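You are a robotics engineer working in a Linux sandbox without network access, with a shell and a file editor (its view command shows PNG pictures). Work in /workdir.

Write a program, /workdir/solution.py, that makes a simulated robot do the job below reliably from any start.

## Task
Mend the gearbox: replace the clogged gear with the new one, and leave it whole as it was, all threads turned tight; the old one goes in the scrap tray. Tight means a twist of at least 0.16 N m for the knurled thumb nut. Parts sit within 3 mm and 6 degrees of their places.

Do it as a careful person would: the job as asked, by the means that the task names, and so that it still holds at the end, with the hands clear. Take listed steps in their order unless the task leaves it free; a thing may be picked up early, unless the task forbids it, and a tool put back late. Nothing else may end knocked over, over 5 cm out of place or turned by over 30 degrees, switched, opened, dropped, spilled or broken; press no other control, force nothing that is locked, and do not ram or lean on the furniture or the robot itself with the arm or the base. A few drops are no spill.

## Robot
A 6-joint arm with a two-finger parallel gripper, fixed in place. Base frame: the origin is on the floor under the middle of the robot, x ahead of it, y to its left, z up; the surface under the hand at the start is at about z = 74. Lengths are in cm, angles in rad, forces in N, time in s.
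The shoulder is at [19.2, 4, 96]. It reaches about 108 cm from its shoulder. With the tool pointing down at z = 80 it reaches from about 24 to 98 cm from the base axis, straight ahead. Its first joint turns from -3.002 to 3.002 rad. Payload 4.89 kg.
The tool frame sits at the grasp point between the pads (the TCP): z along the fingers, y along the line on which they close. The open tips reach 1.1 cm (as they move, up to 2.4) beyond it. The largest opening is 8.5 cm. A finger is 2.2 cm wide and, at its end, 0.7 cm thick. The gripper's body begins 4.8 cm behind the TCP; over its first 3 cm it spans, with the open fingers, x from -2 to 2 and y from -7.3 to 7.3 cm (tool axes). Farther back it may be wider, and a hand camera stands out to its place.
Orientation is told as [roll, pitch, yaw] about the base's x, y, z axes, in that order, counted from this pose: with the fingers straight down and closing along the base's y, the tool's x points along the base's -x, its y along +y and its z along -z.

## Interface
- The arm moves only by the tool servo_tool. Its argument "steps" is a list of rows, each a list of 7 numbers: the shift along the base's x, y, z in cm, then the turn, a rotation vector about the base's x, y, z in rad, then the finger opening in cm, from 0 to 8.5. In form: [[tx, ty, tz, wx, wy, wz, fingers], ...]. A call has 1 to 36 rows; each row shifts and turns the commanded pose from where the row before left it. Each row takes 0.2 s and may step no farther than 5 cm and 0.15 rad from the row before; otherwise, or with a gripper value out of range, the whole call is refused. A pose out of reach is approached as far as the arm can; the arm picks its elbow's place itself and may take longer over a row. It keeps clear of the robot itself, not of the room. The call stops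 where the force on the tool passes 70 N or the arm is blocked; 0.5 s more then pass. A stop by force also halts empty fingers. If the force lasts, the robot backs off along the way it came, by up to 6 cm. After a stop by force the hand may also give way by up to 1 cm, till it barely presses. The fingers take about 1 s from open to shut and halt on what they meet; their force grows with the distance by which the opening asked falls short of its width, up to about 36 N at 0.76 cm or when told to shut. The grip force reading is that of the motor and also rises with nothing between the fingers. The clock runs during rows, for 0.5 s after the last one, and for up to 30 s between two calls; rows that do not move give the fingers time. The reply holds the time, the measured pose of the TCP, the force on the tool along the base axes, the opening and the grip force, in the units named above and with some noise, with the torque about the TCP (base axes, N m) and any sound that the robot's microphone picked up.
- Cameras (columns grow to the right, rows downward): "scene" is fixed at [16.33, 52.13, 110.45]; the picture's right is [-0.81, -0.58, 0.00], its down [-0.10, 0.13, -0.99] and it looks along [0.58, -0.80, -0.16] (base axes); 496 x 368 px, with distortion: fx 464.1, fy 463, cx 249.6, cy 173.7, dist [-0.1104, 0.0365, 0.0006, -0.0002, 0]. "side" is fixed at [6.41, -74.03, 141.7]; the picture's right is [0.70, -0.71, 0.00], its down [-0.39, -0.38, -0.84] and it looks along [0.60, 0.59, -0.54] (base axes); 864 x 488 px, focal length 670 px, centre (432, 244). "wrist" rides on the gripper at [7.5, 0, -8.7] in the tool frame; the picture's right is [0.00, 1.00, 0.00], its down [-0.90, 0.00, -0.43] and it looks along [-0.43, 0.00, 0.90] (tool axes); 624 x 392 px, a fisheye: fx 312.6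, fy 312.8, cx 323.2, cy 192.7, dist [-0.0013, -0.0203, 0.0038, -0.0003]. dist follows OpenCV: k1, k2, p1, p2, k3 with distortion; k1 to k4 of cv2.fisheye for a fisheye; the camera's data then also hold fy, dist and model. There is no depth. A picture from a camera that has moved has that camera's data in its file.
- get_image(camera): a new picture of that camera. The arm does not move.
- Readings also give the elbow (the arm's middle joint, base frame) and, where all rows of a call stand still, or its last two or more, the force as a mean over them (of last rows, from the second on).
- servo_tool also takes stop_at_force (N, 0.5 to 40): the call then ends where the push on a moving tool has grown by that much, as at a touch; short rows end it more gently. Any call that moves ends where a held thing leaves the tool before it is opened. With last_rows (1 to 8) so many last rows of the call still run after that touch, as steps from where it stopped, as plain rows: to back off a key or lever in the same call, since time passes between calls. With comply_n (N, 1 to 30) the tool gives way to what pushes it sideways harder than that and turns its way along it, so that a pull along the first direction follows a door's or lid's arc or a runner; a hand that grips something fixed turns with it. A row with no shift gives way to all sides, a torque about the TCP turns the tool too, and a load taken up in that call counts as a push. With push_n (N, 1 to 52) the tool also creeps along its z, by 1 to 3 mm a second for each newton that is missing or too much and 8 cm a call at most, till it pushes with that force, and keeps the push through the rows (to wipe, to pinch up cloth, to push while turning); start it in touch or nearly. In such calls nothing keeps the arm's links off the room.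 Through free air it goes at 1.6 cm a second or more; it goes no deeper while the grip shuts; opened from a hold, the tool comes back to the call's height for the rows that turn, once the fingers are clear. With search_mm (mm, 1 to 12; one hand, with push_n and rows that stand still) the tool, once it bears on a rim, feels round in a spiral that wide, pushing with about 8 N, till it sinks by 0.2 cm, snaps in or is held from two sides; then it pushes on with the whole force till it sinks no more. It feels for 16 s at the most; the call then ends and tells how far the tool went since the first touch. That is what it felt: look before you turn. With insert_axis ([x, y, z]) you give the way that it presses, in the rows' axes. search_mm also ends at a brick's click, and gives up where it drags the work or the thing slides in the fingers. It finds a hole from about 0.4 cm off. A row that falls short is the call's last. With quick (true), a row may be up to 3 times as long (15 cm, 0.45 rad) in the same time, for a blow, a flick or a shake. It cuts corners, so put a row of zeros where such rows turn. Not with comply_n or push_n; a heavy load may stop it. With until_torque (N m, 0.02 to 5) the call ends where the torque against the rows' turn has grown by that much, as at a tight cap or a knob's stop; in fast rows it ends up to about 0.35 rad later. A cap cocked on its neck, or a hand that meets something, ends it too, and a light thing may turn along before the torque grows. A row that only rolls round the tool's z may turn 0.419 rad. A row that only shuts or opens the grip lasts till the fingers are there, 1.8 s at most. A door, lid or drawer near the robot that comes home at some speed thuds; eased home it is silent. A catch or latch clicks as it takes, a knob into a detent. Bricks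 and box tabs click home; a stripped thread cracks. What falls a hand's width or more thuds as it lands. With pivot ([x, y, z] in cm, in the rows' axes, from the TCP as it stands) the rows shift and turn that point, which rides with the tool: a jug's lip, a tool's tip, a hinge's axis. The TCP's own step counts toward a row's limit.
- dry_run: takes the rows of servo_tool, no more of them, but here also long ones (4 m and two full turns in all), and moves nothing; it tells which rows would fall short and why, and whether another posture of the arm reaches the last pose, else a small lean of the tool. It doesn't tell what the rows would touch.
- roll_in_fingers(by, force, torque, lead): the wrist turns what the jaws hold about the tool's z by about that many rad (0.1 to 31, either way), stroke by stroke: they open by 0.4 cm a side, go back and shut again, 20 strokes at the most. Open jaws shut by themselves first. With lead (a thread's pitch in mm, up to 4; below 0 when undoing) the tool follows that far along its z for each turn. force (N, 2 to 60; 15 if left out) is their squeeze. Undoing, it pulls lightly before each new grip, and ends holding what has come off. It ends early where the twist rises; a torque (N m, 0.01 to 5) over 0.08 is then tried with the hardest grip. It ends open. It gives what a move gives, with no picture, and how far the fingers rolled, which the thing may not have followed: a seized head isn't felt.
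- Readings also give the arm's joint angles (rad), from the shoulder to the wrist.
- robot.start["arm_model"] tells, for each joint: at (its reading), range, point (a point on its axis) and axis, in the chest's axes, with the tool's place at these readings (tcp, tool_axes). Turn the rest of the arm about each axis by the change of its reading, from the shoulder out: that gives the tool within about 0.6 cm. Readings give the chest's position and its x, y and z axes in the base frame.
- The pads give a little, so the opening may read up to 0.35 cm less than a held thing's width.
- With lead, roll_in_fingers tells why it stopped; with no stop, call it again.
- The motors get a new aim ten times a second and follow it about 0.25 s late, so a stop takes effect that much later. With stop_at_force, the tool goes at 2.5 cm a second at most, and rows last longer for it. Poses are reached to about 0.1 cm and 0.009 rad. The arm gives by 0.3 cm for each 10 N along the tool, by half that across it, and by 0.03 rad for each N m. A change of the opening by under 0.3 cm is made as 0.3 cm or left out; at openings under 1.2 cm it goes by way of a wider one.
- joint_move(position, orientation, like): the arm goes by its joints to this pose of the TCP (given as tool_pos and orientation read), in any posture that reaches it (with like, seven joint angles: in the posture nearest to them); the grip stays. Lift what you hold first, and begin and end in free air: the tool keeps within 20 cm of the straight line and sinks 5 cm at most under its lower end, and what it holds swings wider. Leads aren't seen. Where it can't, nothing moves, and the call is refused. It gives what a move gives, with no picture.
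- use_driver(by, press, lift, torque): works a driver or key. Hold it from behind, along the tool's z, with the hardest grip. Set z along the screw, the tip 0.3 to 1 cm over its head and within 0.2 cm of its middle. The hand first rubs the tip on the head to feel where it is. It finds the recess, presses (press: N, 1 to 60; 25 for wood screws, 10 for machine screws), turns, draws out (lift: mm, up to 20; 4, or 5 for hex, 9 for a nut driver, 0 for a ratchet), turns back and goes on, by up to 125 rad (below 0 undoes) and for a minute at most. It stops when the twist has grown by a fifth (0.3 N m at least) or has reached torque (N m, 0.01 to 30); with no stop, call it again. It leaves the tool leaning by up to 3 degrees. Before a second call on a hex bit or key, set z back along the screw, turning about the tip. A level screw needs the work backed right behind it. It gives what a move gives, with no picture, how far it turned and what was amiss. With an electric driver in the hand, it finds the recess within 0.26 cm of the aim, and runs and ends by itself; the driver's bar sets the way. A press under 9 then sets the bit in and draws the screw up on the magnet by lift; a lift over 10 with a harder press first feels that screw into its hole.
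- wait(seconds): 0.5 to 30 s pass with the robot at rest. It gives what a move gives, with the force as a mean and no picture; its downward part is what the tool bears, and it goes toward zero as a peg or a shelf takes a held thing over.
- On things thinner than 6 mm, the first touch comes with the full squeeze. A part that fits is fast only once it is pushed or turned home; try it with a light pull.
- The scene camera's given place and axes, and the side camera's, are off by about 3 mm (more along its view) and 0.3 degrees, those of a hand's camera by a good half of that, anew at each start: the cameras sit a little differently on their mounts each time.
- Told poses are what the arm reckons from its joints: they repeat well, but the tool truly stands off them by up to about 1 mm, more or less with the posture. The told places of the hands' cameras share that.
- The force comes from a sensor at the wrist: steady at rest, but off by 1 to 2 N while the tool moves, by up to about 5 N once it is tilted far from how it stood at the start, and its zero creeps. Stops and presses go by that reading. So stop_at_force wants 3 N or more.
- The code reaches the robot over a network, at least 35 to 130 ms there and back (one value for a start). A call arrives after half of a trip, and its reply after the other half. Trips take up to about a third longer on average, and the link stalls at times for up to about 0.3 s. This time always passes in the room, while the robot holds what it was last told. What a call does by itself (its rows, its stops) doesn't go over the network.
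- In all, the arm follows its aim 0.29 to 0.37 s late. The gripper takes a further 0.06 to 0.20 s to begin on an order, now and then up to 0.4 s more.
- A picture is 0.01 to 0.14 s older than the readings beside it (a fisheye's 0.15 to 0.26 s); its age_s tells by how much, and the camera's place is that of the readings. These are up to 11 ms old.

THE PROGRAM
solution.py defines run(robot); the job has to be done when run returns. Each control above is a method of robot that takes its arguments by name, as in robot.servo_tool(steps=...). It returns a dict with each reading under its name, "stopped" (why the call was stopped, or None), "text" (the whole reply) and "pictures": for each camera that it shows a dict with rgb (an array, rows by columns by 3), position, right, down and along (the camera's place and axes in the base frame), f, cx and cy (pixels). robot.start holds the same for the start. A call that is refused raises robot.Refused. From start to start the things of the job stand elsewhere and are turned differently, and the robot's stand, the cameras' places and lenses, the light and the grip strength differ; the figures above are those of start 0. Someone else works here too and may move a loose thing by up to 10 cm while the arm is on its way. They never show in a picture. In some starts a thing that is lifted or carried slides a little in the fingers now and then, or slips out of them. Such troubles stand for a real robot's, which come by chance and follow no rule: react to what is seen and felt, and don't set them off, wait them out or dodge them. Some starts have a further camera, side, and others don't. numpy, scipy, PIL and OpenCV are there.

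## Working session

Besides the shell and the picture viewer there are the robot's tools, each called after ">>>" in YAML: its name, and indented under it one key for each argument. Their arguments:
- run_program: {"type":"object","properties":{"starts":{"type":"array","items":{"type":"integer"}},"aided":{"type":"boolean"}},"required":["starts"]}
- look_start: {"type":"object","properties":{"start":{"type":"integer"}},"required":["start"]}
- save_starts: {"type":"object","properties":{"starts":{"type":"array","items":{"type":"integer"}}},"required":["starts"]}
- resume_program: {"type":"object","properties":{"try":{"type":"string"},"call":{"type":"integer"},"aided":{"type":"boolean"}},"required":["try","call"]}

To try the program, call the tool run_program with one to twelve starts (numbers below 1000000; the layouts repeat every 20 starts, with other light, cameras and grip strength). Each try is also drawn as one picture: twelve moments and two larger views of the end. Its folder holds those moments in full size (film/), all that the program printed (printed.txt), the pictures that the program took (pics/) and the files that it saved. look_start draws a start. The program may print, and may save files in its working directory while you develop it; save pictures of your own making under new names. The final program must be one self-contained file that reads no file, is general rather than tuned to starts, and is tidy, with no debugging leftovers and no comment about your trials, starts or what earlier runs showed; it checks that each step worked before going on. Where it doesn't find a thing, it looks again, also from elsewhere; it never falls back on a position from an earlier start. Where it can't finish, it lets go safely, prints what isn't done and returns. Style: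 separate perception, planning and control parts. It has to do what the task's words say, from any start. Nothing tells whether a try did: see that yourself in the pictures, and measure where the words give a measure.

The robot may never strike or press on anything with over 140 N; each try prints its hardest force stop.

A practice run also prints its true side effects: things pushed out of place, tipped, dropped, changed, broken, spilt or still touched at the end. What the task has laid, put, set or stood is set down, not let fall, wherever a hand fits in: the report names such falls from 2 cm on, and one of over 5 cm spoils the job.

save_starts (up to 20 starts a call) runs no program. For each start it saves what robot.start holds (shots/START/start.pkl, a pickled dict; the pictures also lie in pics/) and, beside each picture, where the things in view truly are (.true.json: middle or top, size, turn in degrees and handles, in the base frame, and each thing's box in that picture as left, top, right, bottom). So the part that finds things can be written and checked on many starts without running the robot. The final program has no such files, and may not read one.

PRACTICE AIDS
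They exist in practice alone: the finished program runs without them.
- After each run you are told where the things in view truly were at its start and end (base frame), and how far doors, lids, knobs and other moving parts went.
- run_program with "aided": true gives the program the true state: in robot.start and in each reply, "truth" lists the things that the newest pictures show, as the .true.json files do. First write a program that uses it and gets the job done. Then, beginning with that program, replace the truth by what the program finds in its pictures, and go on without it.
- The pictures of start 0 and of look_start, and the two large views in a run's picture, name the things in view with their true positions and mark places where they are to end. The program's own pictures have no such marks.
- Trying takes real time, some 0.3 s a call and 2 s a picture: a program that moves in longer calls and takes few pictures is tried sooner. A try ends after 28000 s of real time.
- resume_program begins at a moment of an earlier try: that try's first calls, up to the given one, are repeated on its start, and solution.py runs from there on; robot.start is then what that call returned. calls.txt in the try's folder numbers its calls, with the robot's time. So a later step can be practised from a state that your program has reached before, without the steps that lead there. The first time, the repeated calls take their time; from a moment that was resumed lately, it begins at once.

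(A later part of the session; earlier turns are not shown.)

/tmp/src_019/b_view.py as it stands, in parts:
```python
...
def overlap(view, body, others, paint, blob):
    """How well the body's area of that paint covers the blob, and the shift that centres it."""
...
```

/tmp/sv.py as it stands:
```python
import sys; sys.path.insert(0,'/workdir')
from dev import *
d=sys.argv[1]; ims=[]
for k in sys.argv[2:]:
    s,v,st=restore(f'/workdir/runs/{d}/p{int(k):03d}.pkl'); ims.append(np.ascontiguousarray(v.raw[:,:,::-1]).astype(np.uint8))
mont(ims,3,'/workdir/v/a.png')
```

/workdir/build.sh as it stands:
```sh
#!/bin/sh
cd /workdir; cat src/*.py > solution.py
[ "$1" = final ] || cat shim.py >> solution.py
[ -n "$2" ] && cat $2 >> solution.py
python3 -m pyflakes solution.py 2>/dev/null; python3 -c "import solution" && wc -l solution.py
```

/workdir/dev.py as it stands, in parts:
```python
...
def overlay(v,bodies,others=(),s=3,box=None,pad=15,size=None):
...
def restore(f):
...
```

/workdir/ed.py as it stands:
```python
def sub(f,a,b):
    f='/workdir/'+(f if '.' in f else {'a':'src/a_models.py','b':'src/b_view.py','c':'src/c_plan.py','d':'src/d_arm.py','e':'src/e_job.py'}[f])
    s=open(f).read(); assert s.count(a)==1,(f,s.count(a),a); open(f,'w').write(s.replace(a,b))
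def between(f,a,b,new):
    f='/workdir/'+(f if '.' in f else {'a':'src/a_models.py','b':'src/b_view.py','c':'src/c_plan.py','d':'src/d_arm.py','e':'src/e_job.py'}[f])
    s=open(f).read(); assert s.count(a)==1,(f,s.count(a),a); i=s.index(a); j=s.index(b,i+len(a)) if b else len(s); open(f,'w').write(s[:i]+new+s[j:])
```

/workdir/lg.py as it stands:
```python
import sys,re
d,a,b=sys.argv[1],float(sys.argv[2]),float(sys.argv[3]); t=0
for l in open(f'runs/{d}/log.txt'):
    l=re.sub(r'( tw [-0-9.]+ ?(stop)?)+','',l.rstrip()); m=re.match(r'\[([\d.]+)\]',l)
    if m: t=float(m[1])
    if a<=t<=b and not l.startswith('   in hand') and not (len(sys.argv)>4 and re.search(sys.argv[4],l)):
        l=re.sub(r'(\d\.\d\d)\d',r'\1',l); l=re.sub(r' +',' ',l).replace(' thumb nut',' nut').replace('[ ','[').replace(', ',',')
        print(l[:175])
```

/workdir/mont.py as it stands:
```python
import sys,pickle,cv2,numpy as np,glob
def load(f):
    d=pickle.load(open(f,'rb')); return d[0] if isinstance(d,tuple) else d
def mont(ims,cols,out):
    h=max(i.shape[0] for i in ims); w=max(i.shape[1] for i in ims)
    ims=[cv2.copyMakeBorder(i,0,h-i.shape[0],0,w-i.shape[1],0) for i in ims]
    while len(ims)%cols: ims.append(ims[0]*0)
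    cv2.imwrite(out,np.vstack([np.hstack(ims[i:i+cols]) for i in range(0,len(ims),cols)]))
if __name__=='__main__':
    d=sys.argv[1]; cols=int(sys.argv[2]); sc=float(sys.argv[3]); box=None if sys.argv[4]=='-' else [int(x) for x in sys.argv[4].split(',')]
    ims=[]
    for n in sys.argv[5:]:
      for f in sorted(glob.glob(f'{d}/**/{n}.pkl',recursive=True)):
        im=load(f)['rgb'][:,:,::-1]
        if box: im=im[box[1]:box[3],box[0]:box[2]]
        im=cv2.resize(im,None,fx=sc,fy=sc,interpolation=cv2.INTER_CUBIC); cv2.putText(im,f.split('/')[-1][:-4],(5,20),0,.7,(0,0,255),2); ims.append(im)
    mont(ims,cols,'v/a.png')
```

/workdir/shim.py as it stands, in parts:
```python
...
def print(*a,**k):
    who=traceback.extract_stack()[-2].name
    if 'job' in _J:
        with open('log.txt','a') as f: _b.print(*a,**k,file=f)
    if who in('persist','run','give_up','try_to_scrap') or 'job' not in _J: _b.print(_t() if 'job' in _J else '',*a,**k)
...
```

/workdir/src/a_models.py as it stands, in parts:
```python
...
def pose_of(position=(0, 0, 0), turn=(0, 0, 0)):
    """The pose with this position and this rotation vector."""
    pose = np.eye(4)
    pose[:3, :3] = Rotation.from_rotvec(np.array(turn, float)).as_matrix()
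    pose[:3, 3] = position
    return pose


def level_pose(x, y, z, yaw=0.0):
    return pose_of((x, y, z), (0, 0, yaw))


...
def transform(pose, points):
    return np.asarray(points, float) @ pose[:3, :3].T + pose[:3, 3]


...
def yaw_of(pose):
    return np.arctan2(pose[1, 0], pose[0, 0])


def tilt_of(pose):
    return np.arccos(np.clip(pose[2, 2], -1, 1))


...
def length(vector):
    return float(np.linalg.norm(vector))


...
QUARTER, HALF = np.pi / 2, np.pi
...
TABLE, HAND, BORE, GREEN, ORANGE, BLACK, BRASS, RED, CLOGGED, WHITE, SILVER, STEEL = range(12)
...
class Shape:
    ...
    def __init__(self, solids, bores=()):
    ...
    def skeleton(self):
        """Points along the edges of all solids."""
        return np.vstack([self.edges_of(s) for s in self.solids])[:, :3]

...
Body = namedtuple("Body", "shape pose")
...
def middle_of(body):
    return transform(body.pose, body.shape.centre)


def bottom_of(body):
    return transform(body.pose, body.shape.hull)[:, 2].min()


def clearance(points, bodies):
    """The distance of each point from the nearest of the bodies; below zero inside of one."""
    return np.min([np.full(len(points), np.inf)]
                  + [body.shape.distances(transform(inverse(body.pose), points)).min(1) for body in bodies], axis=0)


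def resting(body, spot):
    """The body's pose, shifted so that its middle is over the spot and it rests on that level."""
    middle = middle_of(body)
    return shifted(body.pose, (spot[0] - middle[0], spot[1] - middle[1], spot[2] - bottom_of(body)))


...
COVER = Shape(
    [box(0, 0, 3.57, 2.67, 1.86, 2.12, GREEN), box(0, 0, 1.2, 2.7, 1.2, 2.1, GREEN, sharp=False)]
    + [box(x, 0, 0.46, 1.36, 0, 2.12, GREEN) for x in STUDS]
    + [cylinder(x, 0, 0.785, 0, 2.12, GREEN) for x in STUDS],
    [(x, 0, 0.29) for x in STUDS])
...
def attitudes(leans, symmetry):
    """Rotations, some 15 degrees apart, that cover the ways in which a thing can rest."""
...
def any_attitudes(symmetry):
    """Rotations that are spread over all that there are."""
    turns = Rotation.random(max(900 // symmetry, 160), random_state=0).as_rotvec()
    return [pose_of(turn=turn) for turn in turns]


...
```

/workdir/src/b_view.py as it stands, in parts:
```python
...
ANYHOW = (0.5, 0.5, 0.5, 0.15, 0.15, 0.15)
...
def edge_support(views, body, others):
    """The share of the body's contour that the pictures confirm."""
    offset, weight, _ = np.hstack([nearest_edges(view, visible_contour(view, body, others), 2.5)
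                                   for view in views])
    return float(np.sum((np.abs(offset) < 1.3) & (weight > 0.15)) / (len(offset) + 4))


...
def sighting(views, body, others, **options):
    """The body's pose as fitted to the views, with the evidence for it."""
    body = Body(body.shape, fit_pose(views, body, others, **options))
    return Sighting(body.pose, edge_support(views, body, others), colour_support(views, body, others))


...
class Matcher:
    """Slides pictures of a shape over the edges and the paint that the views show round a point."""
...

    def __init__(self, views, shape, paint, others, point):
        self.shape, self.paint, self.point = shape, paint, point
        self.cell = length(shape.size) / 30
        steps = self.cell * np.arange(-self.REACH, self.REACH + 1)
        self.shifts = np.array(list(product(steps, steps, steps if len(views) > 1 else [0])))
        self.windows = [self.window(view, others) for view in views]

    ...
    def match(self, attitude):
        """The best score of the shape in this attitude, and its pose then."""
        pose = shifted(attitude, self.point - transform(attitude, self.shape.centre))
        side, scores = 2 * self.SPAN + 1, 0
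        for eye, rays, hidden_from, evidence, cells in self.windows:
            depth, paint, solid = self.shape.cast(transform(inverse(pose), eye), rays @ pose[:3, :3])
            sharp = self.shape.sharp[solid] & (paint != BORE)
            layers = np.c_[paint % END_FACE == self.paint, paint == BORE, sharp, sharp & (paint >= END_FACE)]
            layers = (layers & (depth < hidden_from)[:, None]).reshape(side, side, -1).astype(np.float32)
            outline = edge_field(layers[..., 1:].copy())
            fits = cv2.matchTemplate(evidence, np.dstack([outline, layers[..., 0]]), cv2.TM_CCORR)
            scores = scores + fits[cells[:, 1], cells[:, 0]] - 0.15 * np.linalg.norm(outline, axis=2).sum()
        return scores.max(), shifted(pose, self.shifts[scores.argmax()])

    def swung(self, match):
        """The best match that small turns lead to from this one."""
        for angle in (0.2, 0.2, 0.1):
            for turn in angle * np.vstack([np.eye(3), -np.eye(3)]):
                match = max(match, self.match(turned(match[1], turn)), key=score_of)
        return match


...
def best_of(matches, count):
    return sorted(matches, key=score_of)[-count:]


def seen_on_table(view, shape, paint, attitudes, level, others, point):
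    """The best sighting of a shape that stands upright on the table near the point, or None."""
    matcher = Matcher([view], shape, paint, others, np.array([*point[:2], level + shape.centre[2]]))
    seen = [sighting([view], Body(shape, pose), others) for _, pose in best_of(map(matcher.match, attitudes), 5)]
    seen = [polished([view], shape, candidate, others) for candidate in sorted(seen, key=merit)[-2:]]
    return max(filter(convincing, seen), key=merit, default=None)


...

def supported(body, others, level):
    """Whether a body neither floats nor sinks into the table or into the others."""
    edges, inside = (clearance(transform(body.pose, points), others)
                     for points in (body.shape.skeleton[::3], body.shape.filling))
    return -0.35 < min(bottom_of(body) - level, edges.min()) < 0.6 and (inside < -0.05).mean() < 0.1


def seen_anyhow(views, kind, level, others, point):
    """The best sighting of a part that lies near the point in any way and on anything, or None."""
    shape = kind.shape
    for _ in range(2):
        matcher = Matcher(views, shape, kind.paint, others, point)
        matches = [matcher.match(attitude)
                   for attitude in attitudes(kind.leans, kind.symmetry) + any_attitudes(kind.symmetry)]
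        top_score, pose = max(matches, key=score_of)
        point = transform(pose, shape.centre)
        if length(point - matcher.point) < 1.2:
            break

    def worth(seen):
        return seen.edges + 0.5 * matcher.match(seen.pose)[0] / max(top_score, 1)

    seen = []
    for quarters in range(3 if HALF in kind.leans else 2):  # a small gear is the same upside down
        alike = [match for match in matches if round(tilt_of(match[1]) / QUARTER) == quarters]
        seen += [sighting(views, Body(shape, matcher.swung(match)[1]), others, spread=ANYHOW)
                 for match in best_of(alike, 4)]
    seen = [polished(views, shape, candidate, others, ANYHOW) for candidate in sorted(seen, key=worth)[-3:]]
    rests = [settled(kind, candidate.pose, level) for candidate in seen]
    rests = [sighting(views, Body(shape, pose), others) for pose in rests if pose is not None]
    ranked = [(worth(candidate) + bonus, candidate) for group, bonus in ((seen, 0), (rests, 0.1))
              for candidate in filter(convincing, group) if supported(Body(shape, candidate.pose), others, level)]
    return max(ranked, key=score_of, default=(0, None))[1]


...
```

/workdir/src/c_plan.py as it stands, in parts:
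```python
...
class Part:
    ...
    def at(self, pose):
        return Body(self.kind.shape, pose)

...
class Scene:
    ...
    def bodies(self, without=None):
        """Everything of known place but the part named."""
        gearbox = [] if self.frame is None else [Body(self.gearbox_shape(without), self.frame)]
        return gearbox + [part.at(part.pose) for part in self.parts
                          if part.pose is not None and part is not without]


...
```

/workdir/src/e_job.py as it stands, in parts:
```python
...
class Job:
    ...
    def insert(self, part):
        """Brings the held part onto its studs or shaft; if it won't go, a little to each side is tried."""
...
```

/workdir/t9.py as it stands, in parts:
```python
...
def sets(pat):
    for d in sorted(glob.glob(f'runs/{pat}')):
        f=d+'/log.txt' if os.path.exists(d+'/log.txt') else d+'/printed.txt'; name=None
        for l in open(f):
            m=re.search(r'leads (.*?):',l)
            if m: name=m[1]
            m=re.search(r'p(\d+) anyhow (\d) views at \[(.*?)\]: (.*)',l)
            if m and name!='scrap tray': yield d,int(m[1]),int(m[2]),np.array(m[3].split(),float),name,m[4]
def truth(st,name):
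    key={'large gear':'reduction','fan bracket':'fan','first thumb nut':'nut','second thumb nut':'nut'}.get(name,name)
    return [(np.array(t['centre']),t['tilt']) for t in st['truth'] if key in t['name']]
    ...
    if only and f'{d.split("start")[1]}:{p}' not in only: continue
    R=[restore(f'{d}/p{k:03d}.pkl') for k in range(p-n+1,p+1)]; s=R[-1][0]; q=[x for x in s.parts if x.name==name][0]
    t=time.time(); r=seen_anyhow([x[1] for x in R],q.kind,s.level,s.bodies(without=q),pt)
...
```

View /workdir/v/a.png

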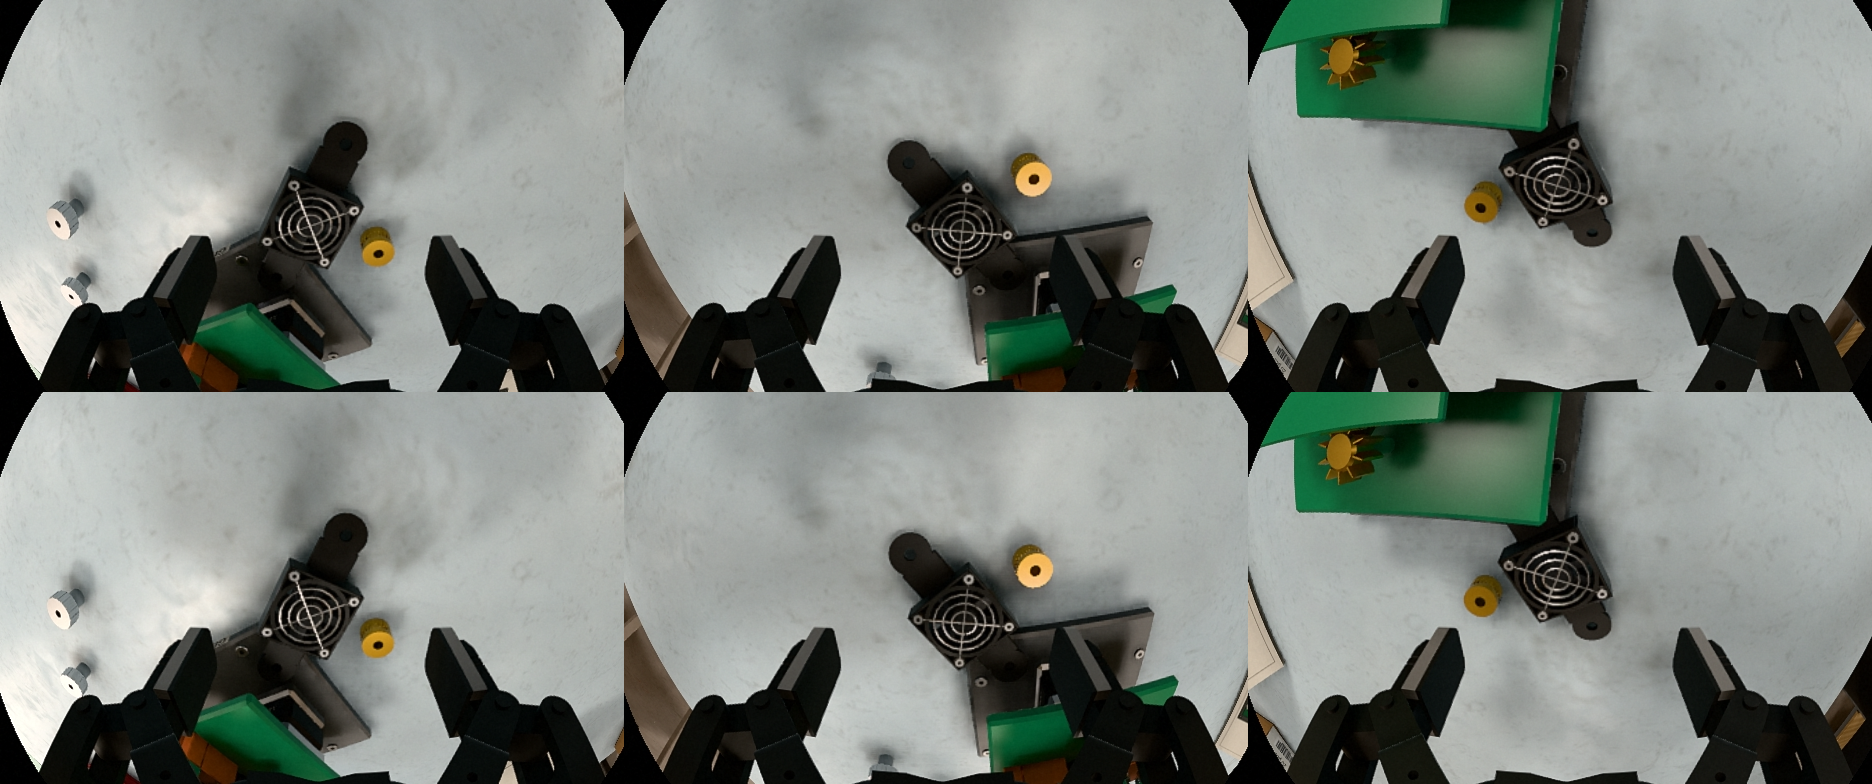

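```bash
cd /workdir && cat > /tmp/da.py <<'EOF'
import sys; sys.path.insert(0,'/workdir')
import dev
from dev import *
from t9 import sets,truth
run,pic=sys.argv[1],int(sys.argv[2])
_s=dev.supported; cands=[]
def sup(b,o,l):
    r=_s(b,o,l); e,i=(clearance(transform(b.pose,p),o) for p in(b.shape.skeleton[::3],b.shape.filling))
    print('  cand',middle_of(b),'tilt %.1f'%np.degrees(tilt_of(b.pose)),'bottom %.2f edge %.2f inside %.2f'%(bottom_of(b)-l,e.min(),(i<-.05).mean()),'e %.2f'%edge_support(V,b,o),r); cands.append(b); return r
dev.supported=sup
for d,p,n,pt,name,old in sets(run):
    if p!=pic: continue
    R=[restore(f'{d}/p{k:03d}.pkl') for k in range(p-n+1,p+1)]; s=R[-1][0]; q=[x for x in s.parts if x.name==name][0]; V=[x[1] for x in R]
    print(name,truth(R[-1][2],name),s.frame[:3,3])
    r=dev.seen_anyhow(V,q.kind,s.level,s.bodies(without=q),pt); print(r and (middle_of(q.at(r.pose)),r.edges))
    b=q.at(r.pose) if r else cands[0] if cands else None
    if b: mont([overlay(v,[b],s.bodies(without=q),s=4,size=600) for v in V],3,'v/a.png')
EOF
FIXTRAY=1 python3 /tmp/da.py 028_start44 21
```

```text
fan bracket [(array([ 62. , -16.1,  75.4]), 9)] [ 67.971 -24.863  74.   ]
  cand [ 62.023 -16.015  75.385] tilt 7.7 bottom 0.08 edge -0.40 inside 0.00 e 0.73 False
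  cand [ 62.023 -16.016  75.385] tilt 7.8 bottom 0.08 edge -0.40 inside 0.00 e 0.72 False
  cand [ 62.022 -16.014  75.387] tilt 7.9 bottom 0.07 edge -0.40 inside 0.01 e 0.73 False
None
```

```bash
cd /workdir && FIXTRAY=1 python3 /tmp/da.py 028_start44 52; python3 lg.py 028_start45 895 1345 'confirm|touch|grip|tw |pull' | cut -c1-200 | head -50; wc -l /tmp/t9_0*
```

```text
fan bracket [(array([ 62. , -16.1,  75.4]), 9)] [ 67.971 -24.863  74.   ]
  cand [ 62.011 -15.997  75.374] tilt 8.3 bottom 0.02 edge -0.38 inside 0.00 e 0.73 False
  cand [ 62.11  -16.051  73.986] tilt 176.5 bottom -0.85 edge -0.52 inside 0.08 e 0.66 False
  cand [ 62.275 -15.944  74.726] tilt 1.1 bottom -0.05 edge -0.26 inside 0.05 e 0.66 True
  cand [ 62.055 -16.045  74.676] tilt 0.1 bottom -0.00 edge -0.25 inside 0.07 e 0.60 True
  cand [ 62.279 -15.918  74.676] tilt 0.1 bottom -0.01 edge -0.25 inside 0.05 e 0.62 True
(array([ 62.055, -16.045,  74.676]), 0.6025179856115108)
[902.5] DROP second nut at [58.89,-14.91,91.56] None of: [3.49,-2.44] chest position: [0.0,-0.02,96.01] chest axes: [[1.0,0.0,0.0],[0.0,1.0,0.0],[0.0,0.0,1.0]]
[903.5] == s21 fit the second nut
 p55 on_seat second nut: d [0.02 0.16 0.17] w [-0.00 0.00 0. ] e 0.29 c 0.86 [([42.9,-17.7,75.2],-116.0,180),([67.2,-15.0,85.2],-102.0,0)]
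 p56 leads second nut: [[61.4,-15.8,86.2],[63.6,-13.6,86.2],[68.5,-37.4,75.8],[70.9,-37.4,75.8],[63.3,-39.1,77.6],[64.4,-41.4,75.2],[63.3,-42.2,77.6],[64.4,-44.8,75.2],[63.2,-
 p59 anyhow 3 views at [61.53 -15.29 86.16]: None cpu 18
 p62 anyhow 3 views at [62.45 -12.44 86.18]: None cpu 7
 p64 leads second nut: [[63.9,-9.9,82.7],[62.6,-13.5,86.2],[64.1,-37.7,75.8],[69.1,-37.4,75.2],[63.7,-41.8,78.0],[64.4,-45.6,75.2]] [([42.9,-17.7,75.2],-116.0,180),([67.2,-15.
 p67 anyhow 3 views at [63.76 -13.12 86.18]: None cpu 7
 p70 anyhow 3 views at [63.25 -43.39 77.78 ]: None cpu 5
 p73 anyhow 3 views at [63.35 -44.34 77.77]: None cpu 5
 p74 leads second nut: [[61.2,-13.8,86.2],[43.1,-17.2,75.2],[77.2,-21.2,75.2],[67.1,-37.6,75.2],[63.2,-39.4,77.4],[64.7,-42.0,75.2],[63.0,-41.3,77.4],[64.5,-44.1,75.2]] [([42.
 p77 anyhow 3 views at [42.70 -17.63 75.23]: [42.96 -17.65 75.23] yaw 2.46 tilt 3.14 e 0.89 c 1.00 cpu 8
[1086.9] located second nut [42.96 -17.65 75.23] yaw 2.46 tilt 3.14 [([42.9,-17.7,75.2],-116.0,180),([67.2,-15.0,85.2],-102.0,0)]
[1108.4] free grasp second nut w 1.2 lean 1.05 heading -0.47 -> tilt 1.57 lean 0.52
 p78 leads second nut: [[49.1,3.0,75.2],[67.0,-35.3,75.2],[69.2,44.8,75.2],[63.0,-41.1,76.9],[64.4,-43.9,75.2]] [([49.1,2.7,75.2],-28.0,90),([67.2,-15.0,85.2],-102.0,0)]
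 p81 anyhow 3 views at [49.39 2.94 75.23]: [49.17 2.73 75.17] yaw -0.50 tilt 1.57 e 0.76 c 1.00 cpu 4
[1157.7] located second nut [49.17 2.73 75.17] yaw -0.49 tilt 1.57 [([49.1,2.7,75.2],-28.0,90),([67.2,-15.0,85.2],-102.0,0)]
[1175.1] free grasp second nut w 2.35 lean 0.79 heading 1.07 -> tilt 0.0 lean 0.79
 p82 leads second nut: [[53.8,-34.9,75.2],[64.7,-43.7,75.2],[63.2,-43.0,77.4]] [([54.0,-35.0,75.2],-49.0,0),([67.2,-15.0,85.2],-102.0,0)]
 p85 anyhow 3 views at [54.57 -34.97 75.23]: [54.03 -34.95 75.23] yaw 0.46 tilt 0.00 e 0.88 c 1.00 cpu 4
[1222.7] located second nut [54.03 -34.95 75.23] yaw 0.46 tilt 0.00 [([54.0,-35.0,75.2],-49.0,0),([67.2,-15.0,85.2],-102.0,0)]
 p86 in_fingers: d [-0.07 0. 0.09] w [-0. 0.01 -0. ] e 0.89 c 0.98
 p87 on_seat second nut: d [-0.07 0.03 0.14] w [-0.00 -0.00 0. ] e 0.92 c 0.99 [([58.8,-14.9,85.2],44.0,0),([67.2,-14.9,85.2],-102.0,0)]
[1328.7] == s22 see that the clogged gear is in the tray
[1332.8] located scrap tray [68.71 -44.84 75.5 ] yaw 0.00 tilt 0.00 [([69.0,-45.0,74.4],-90.0,None),([69.0,-45.0,75.5],-90.0,0)]
[1335.1] located clogged gear [68.68 -45.02 75.1 ] yaw -1.04 tilt 0.00 [([68.6,-45.0,75.1],-150.0,0)]
The gearbox is mended.
  104 /tmp/t9_024.txt
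   87 /tmp/t9_028.txt
  191 total
```

```bash
cd /workdir && sleep 200; cat /tmp/bash_jobs.1000/0b5f48211d67/stdout; wc -l /tmp/t9_0*; grep -c anyhow runs/028*/log.txt | tr '\n' ' '
```

```text
221
028_start44 21 fan bracket | true tilt 9 | None | 18s | old None
028_start44 52 fan bracket | true tilt 9 | err 0.73 tilt 0 e 0.60 c 0.91 | 16s | old lt 0.00 e 0.60 c 0.91 
028_start44 57 fan bracket | true tilt 9 | err 0.74 tilt 0 e 0.56 c 0.92 | 18s | old lt 0.00 e 0.56 c 0.92 
028_start45 67 second thumb | true tilt 0 | None | 7s | old None
028_start47 26 gear cover | true tilt 180 | None | 10s | old None
028_start51 39 gear cover | not there | err -1.00 tilt 180 e 0.94 c 0.98 | 12s | old lt 3.14 e 0.94 c 0.98 
  104 /tmp/t9_024.txt
  117 /tmp/t9_028.txt
  221 total
runs/028_start44/log.txt:11 runs/028_start45/log.txt:11 runs/028_start46/log.txt:6 runs/028_start47/log.txt:13 runs/028_start48/log.txt:7 runs/028_start49/log.txt:7 runs/028_start50/log.txt:24 runs/028_start51/log.txt:13 runs/028_start52/log.txt:4 runs/028_start53/log.txt:6 runs/028_start54/log.txt:9 runs/028_start55/log.txt:6 
```

```bash
cd /workdir && FIXTRAY=1 python3 /tmp/da.py 028_start47 26; python3 /tmp/sv.py 028_start47 24 25 26; grep -n 'p2[3-9] \|p3[0-3] ' runs/028_start47/log.txt | cut -c1-220
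```

```text
gear cover [(array([60.3,  6.2, 75.1]), 180)] [72.961 -4.839 74.02 ]
None
53:   p23 leads gear cover: [[60.0, 6.7, 75.1]] [([60.3, 6.2, 75.1], 159.0, 180)]
54:   p26 anyhow 3 views at [59.746  6.316 75.08 ]: None cpu 18
55:   p27 leads gear cover: [[60.2, 6.5, 75.1]] [([60.3, 6.2, 75.1], 159.0, 180)]
56:   p28 leads gear cover: [[59.9, 6.2, 75.1]] [([60.3, 6.2, 75.1], 159.0, 180)]
57:   p29 leads gear cover: [[59.8, 6.2, 75.1]] [([60.3, 6.2, 75.1], 159.0, 180)]
58:   p30 leads gear cover: [[60.1, 5.9, 75.1]] [([60.3, 6.2, 75.1], 159.0, 180)]
59:   p31 leads gear cover: [[61.2, 6.7, 75.1]] [([60.3, 6.2, 75.1], 159.0, 180)]
60:   p32 leads gear cover: [[60.8, 6.8, 75.1]] [([60.3, 6.2, 75.1], 159.0, 180)]
61:   p33 leads gear cover: [[59.8, 6.7, 75.1]] [([60.3, 6.2, 75.1], 159.0, 180)]
```

View /workdir/v/a.png

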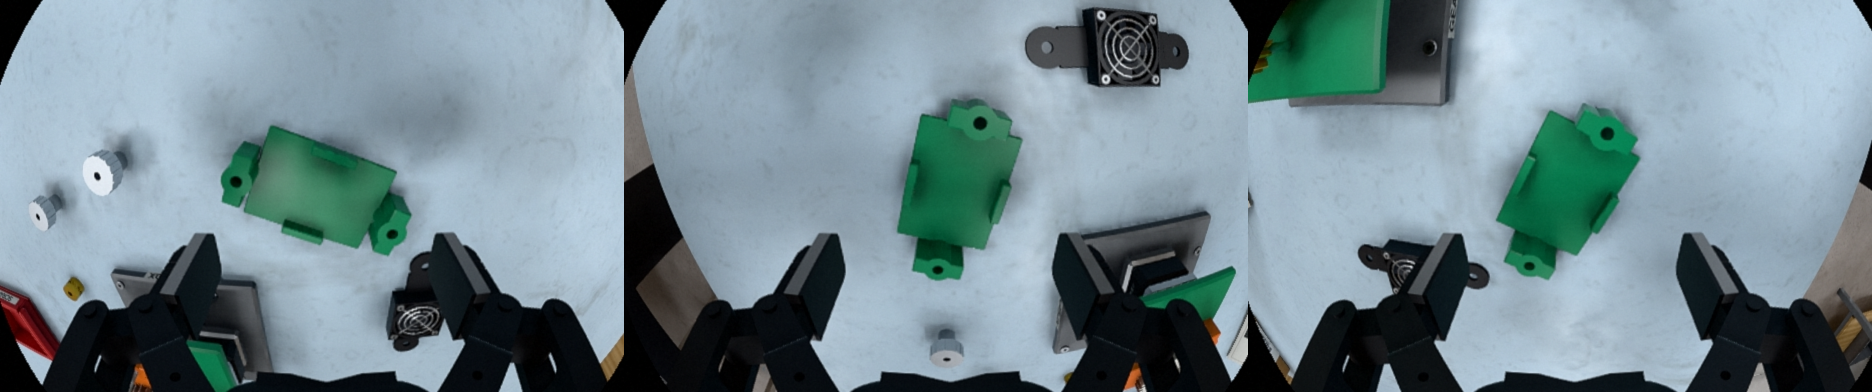

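```bash
cd /workdir && grep 'anyhow\|located gear' runs/028_start47/log.txt | head -8 | cut -c1-200; cat > /tmp/db.py <<'EOF'
import sys; sys.path.insert(0,'/workdir')
from dev import *
R=[restore(f'runs/028_start47/p{k:03d}.pkl') for k in (24,25,26)]; s=R[-1][0]; q=[x for x in s.parts if x.name=='gear cover'][0]; V=[x[1] for x in R]; o=s.bodies(without=q)
pt=np.array([59.746,6.316,75.08]); m=Matcher(V,COVER,GREEN,o,pt)
A=attitudes(q.kind.leans,2); M=[m.match(a) for a in A+any_attitudes(2)]
for sc,p in sorted(M,key=score_of)[-8:]: print(round(sc,1),middle_of(q.at(p)),round(np.degrees(yaw_of(p))),round(np.degrees(tilt_of(p))))
for sc,p in M[12:24]: print('flat',round(sc,1),middle_of(q.at(p)),round(np.degrees(yaw_of(p))),round(np.degrees(tilt_of(p))))
best=None
for yaw in (159,21):
    T=resting(q.at(level_pose(0,0,0,np.radians(yaw))@pose_of(turn=(np.pi,0,0))),(60.3,6.2,s.level)); r=sighting(V,q.at(T),o); print(yaw,m.match(T)[0],r.edges,r.colour,middle_of(q.at(r.pose)))
    if best is None or r.edges>best.edges: best=r
mont([overlay(v,[q.at(best.pose)],o,s=4,size=600) for v in V],3,'v/a.png')
EOF
python3 /tmp/db.py
```

```text
   p10 anyhow 3 views at [69.009 10.661 75.255]: [68.865 10.739 75.051] yaw 3.02 tilt 1.17 e 0.69 c 1.00 cpu 4
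   p15 anyhow 3 views at [51.633 -3.404 75.255]: [51.033 -3.412 75.255] yaw 0.10 tilt 0.00 e 0.83 c 1.00 cpu 13
   p21 anyhow 3 views at [68.928 13.47  74.695]: [69.786 13.422 74.696] yaw 0.01 tilt 0.00 e 0.97 c 0.93 cpu 19
   p26 anyhow 3 views at [59.746  6.316 75.08 ]: None cpu 18
   p41 anyhow 3 views at [59.752  6.312 75.08 ]: [60.188  6.327 75.081] yaw 1.21 tilt 3.14 e 0.97 c 0.99 cpu 23
[613.4] located gear cover [60.188  6.327 75.081] yaw 1.205 tilt 3.14 [([60.3, 6.2, 75.1], 159.0, 180)]
[635.2] located gear cover [60.198  6.313 75.081] yaw 1.204 tilt 3.14 [([60.3, 6.2, 75.1], 159.0, 180)]
   p46 anyhow 3 views at [ 46.32  -22.334  75.08 ]: [ 46.741 -22.32   75.08 ] yaw 1.19 tilt 3.14 e 0.97 c 0.95 cpu 16
233.0 [60.13   6.316 75.08 ] 85 21
238.6 [60.13   6.7   74.696] 82 20
267.5 [60.13   6.7   74.696] -114 33
273.4 [60.515  6.7   73.927] 60 0
274.8 [60.515  6.316 73.927] 74 32
285.0 [60.515  6.316 73.927] 75 0
288.2 [60.515  6.316 73.927] 74 19
297.2 [60.515  6.316 73.158] -108 25
flat 84.4 [62.437  5.547 75.464] 0 180
flat 98.0 [60.515  6.316 75.08 ] 15 180
flat 106.3 [60.899  7.085 75.849] 30 180
flat 131.5 [60.899  7.469 75.464] 45 180
flat 161.7 [60.13   6.316 75.08 ] 60 180
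flat 202.0 [60.13   6.316 75.08 ] 75 180
flat 130.5 [59.746  4.778 75.464] 90 180
flat 109.5 [60.13   5.163 76.233] 105 180
flat 102.3 [61.284  5.163 73.927] 120 180
flat 102.4 [61.284  4.778 74.311] 135 180
flat 99.9 [58.593  7.469 74.696] 150 180
flat 101.3 [62.053  5.932 74.311] 165 180
159 99.27913 0.013937282229965157 0.6261008807045636 [60.498  6.159 75.08 ]
21 86.3265 0.07832009080590238 0.696656050955414 [60.368  6.175 75.08 ]
```

View /workdir/v/a.png

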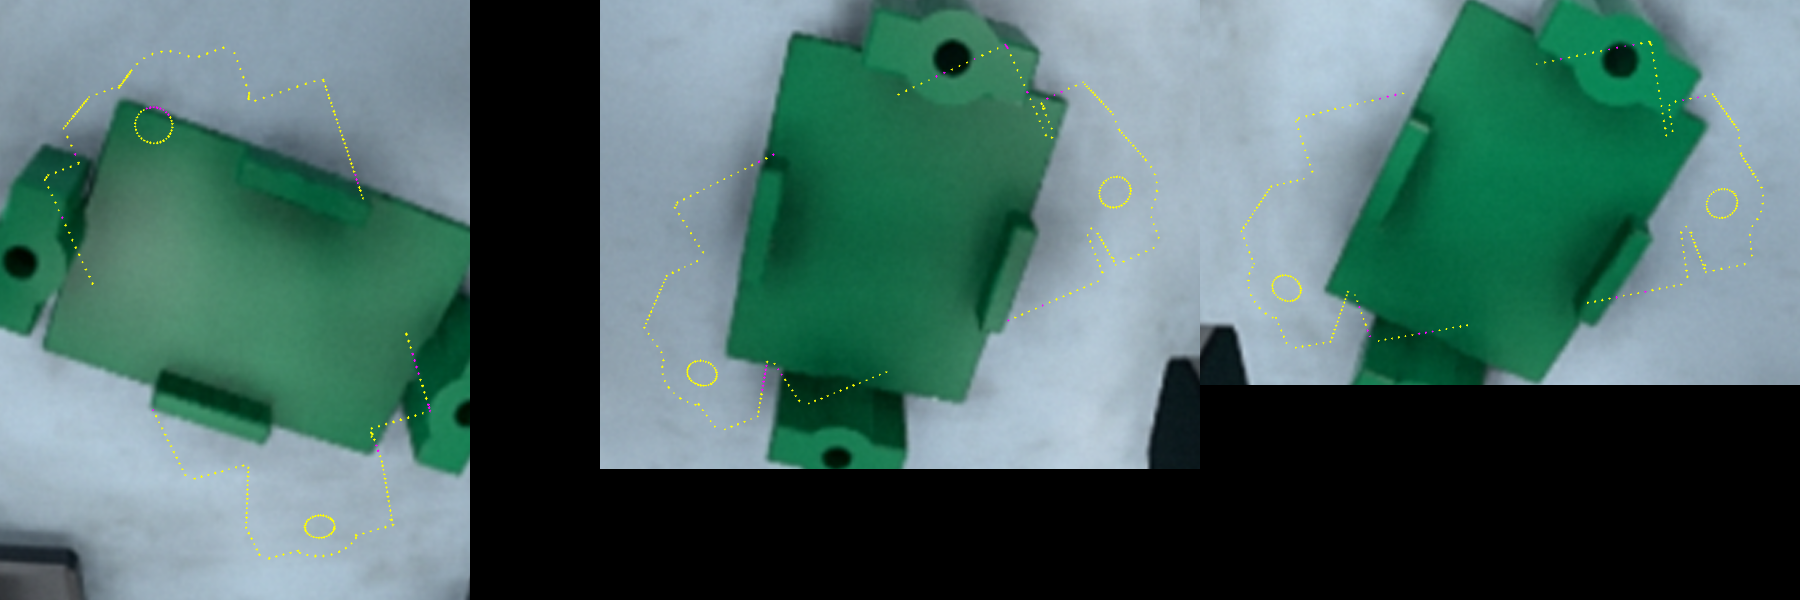

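```bash
cd /workdir && cat > /tmp/db.py <<'EOF'
import sys; sys.path.insert(0,'/workdir')
from dev import *
R=[restore(f'runs/028_start47/p{k:03d}.pkl') for k in (24,25,26)]; s=R[-1][0]; q=[x for x in s.parts if x.name=='gear cover'][0]; V=[x[1] for x in R]; o=s.bodies(without=q)
pt=np.array([59.746,6.316,75.08])
D=lambda p:f'{middle_of(q.at(p))} {np.degrees(yaw_of(p)):.0f} {np.degrees(tilt_of(p)):.0f}'
for it in range(2):
    m=Matcher(V,COVER,GREEN,o,pt); M=[m.match(a) for a in attitudes(q.kind.leans,2)+any_attitudes(2)]
    sc,p=max(M,key=score_of); pt=middle_of(q.at(p)); print(sc,D(p))
    if length(pt-m.point)<1.2: break
for x in best_of([x for x in M if round(tilt_of(x[1])/QUARTER)==2],4):
    y=m.swung(x); r=sighting(V,q.at(y[1]),o,spread=ANYHOW); print(round(x[0]),D(x[1]),'->',round(y[0]),D(y[1]),'->',D(r.pose),round(r.edges,2))
EOF
python3 /tmp/db.py
```

```text
297.15323 [60.515  6.316 73.158] -108 25
321.84482 [60.515  6.316 72.773] -108 25
184 [60.13   6.7   73.542] 69 147 -> 215 [60.13   6.316 73.542] 66 167 -> [60.135  6.412 74.125] 68 168 0.32
189 [60.899  7.469 75.08 ] 54 151 -> 189 [60.899  7.469 74.696] 48 151 -> [60.92   7.367 74.598] 49 147 0.16
199 [60.13   6.316 74.696] 75 180 -> 217 [60.515  6.316 73.927] 72 159 -> [60.363  6.228 74.427] 71 166 0.36
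207 [60.13   6.316 74.696] -114 171 -> 210 [60.515  6.316 73.927] -108 161 -> [60.429  6.346 74.131] -110 154 0.33
```

```bash
cd /workdir && cat > /tmp/e2.py <<'EOF'
import sys; sys.path.insert(0,'/workdir')
from ed import *
sub('b','''    def __init__(self, views, shape, paint, others, point):
        self.shape, self.paint, self.point = shape, paint, point
''','''    def __init__(self, views, shape, paint, others, level, point):
        self.shape, self.paint, self.level, self.point = shape, paint, level, point
''')
sub('b','''        side, scores = 2 * self.SPAN + 1, 0
''','''        sunk = self.level - bottom_of(Body(self.shape, pose)) - self.shifts[:, 2]
        side, scores = 2 * self.SPAN + 1, -50 * np.maximum(sunk / self.cell - 1, 0)
''')
sub('b','matcher = Matcher([view], shape, paint, others, np.array(','matcher = Matcher([view], shape, paint, others, level, np.array(')
sub('b','Matcher(views, shape, kind.paint, others, point)','Matcher(views, shape, kind.paint, others, level, point)')
between('b','def supported(','def seen_anyhow','''def overlap(body, others):
    """The share of a body that lies inside the others."""
    return (clearance(transform(body.pose, body.shape.filling), others) < -0.05).mean()


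def supported(body, others, level):
    """Whether a body neither floats nor sinks into the table or into the others."""
    height, gaps = bottom_of(body) - level, clearance(transform(body.pose, body.shape.skeleton[::3]), others)
    return height > -0.35 and min(height, gaps.min()) < 0.6 and overlap(body, others) < 0.1


''')
sub('b','''        return seen.edges + 0.5 * matcher.match(seen.pose)[0] / max(top_score, 1)
''','''        return (seen.edges + 0.5 * matcher.match(seen.pose)[0] / max(top_score, 1)
                - 3 * overlap(Body(shape, seen.pose), others))
''')
EOF
python3 /tmp/e2.py; grep -n "Matcher(" *.py | head; FIXTRAY=1 python3 t9.py '028*' 44:21 44:52 44:57 47:26 47:91 51:77
cat > /tmp/t9all.sh <<'EOF'
cd /workdir; (FIXTRAY=1 python3 t9.py '028*' > /tmp/t9_028.txt &  FIXTRAY=1 python3 t9.py '024*' > /tmp/t9_024.txt; wait); cat /tmp/t9_028.txt /tmp/t9_024.txt | wc -l; cat /tmp/t9_028.txt /tmp/t9_024.txt | awk -F'|' '{ there=($2!~/not there/); none=($3~/None/); split($3,a," "); if((there&&none)||(!there&&!none)||(there&&!none&&a[2]>0.3)) print }'
EOF
```

```text
solution.py:760:    matcher = Matcher([view], shape, paint, others, np.array([*point[:2], level + shape.centre[2]]))
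solution.py:787:        matcher = Matcher(views, shape, kind.paint, others, point)
028_start44 21 fan bracket | true tilt 9 | err 0.09 tilt 7 e 0.72 c 0.92 | 16s | old None
028_start44 52 fan bracket | true tilt 9 | err 0.11 tilt 8 e 0.72 c 0.93 | 15s | old lt 0.00 e 0.60 c 0.91 
028_start44 57 fan bracket | true tilt 9 | err 0.10 tilt 8 e 0.75 c 0.92 | 17s | old lt 0.00 e 0.56 c 0.92 
028_start47 26 gear cover | true tilt 180 | err 0.16 tilt 180 e 0.97 c 0.99 | 9s | old None
028_start47 91 clogged gear | not there | None | 4s | old ilt 2.05 e 0.80 c 0.99
028_start51 77 clogged gear | not there | None | 5s | old ilt 1.66 e 0.74 c 1.00
```

```bash
cd /workdir && cp -r src /tmp/src_029 && sed -i 's/seed=1/seed=2/' /tmp/extra.py && cat /tmp/extra.py && ./build.sh dev /tmp/extra.py && (nohup sh /tmp/t9all.sh > /tmp/t9all.out 2>&1 &)
```

```text
INJECT=dict(p={'nut':.15,'bracket':.2,'cover':.2,'large gear':.2,'guide':.2,'clogged gear':.25,'new gear':.25},each=1,tilted=.6,seed=2)
1977 solution.py
```

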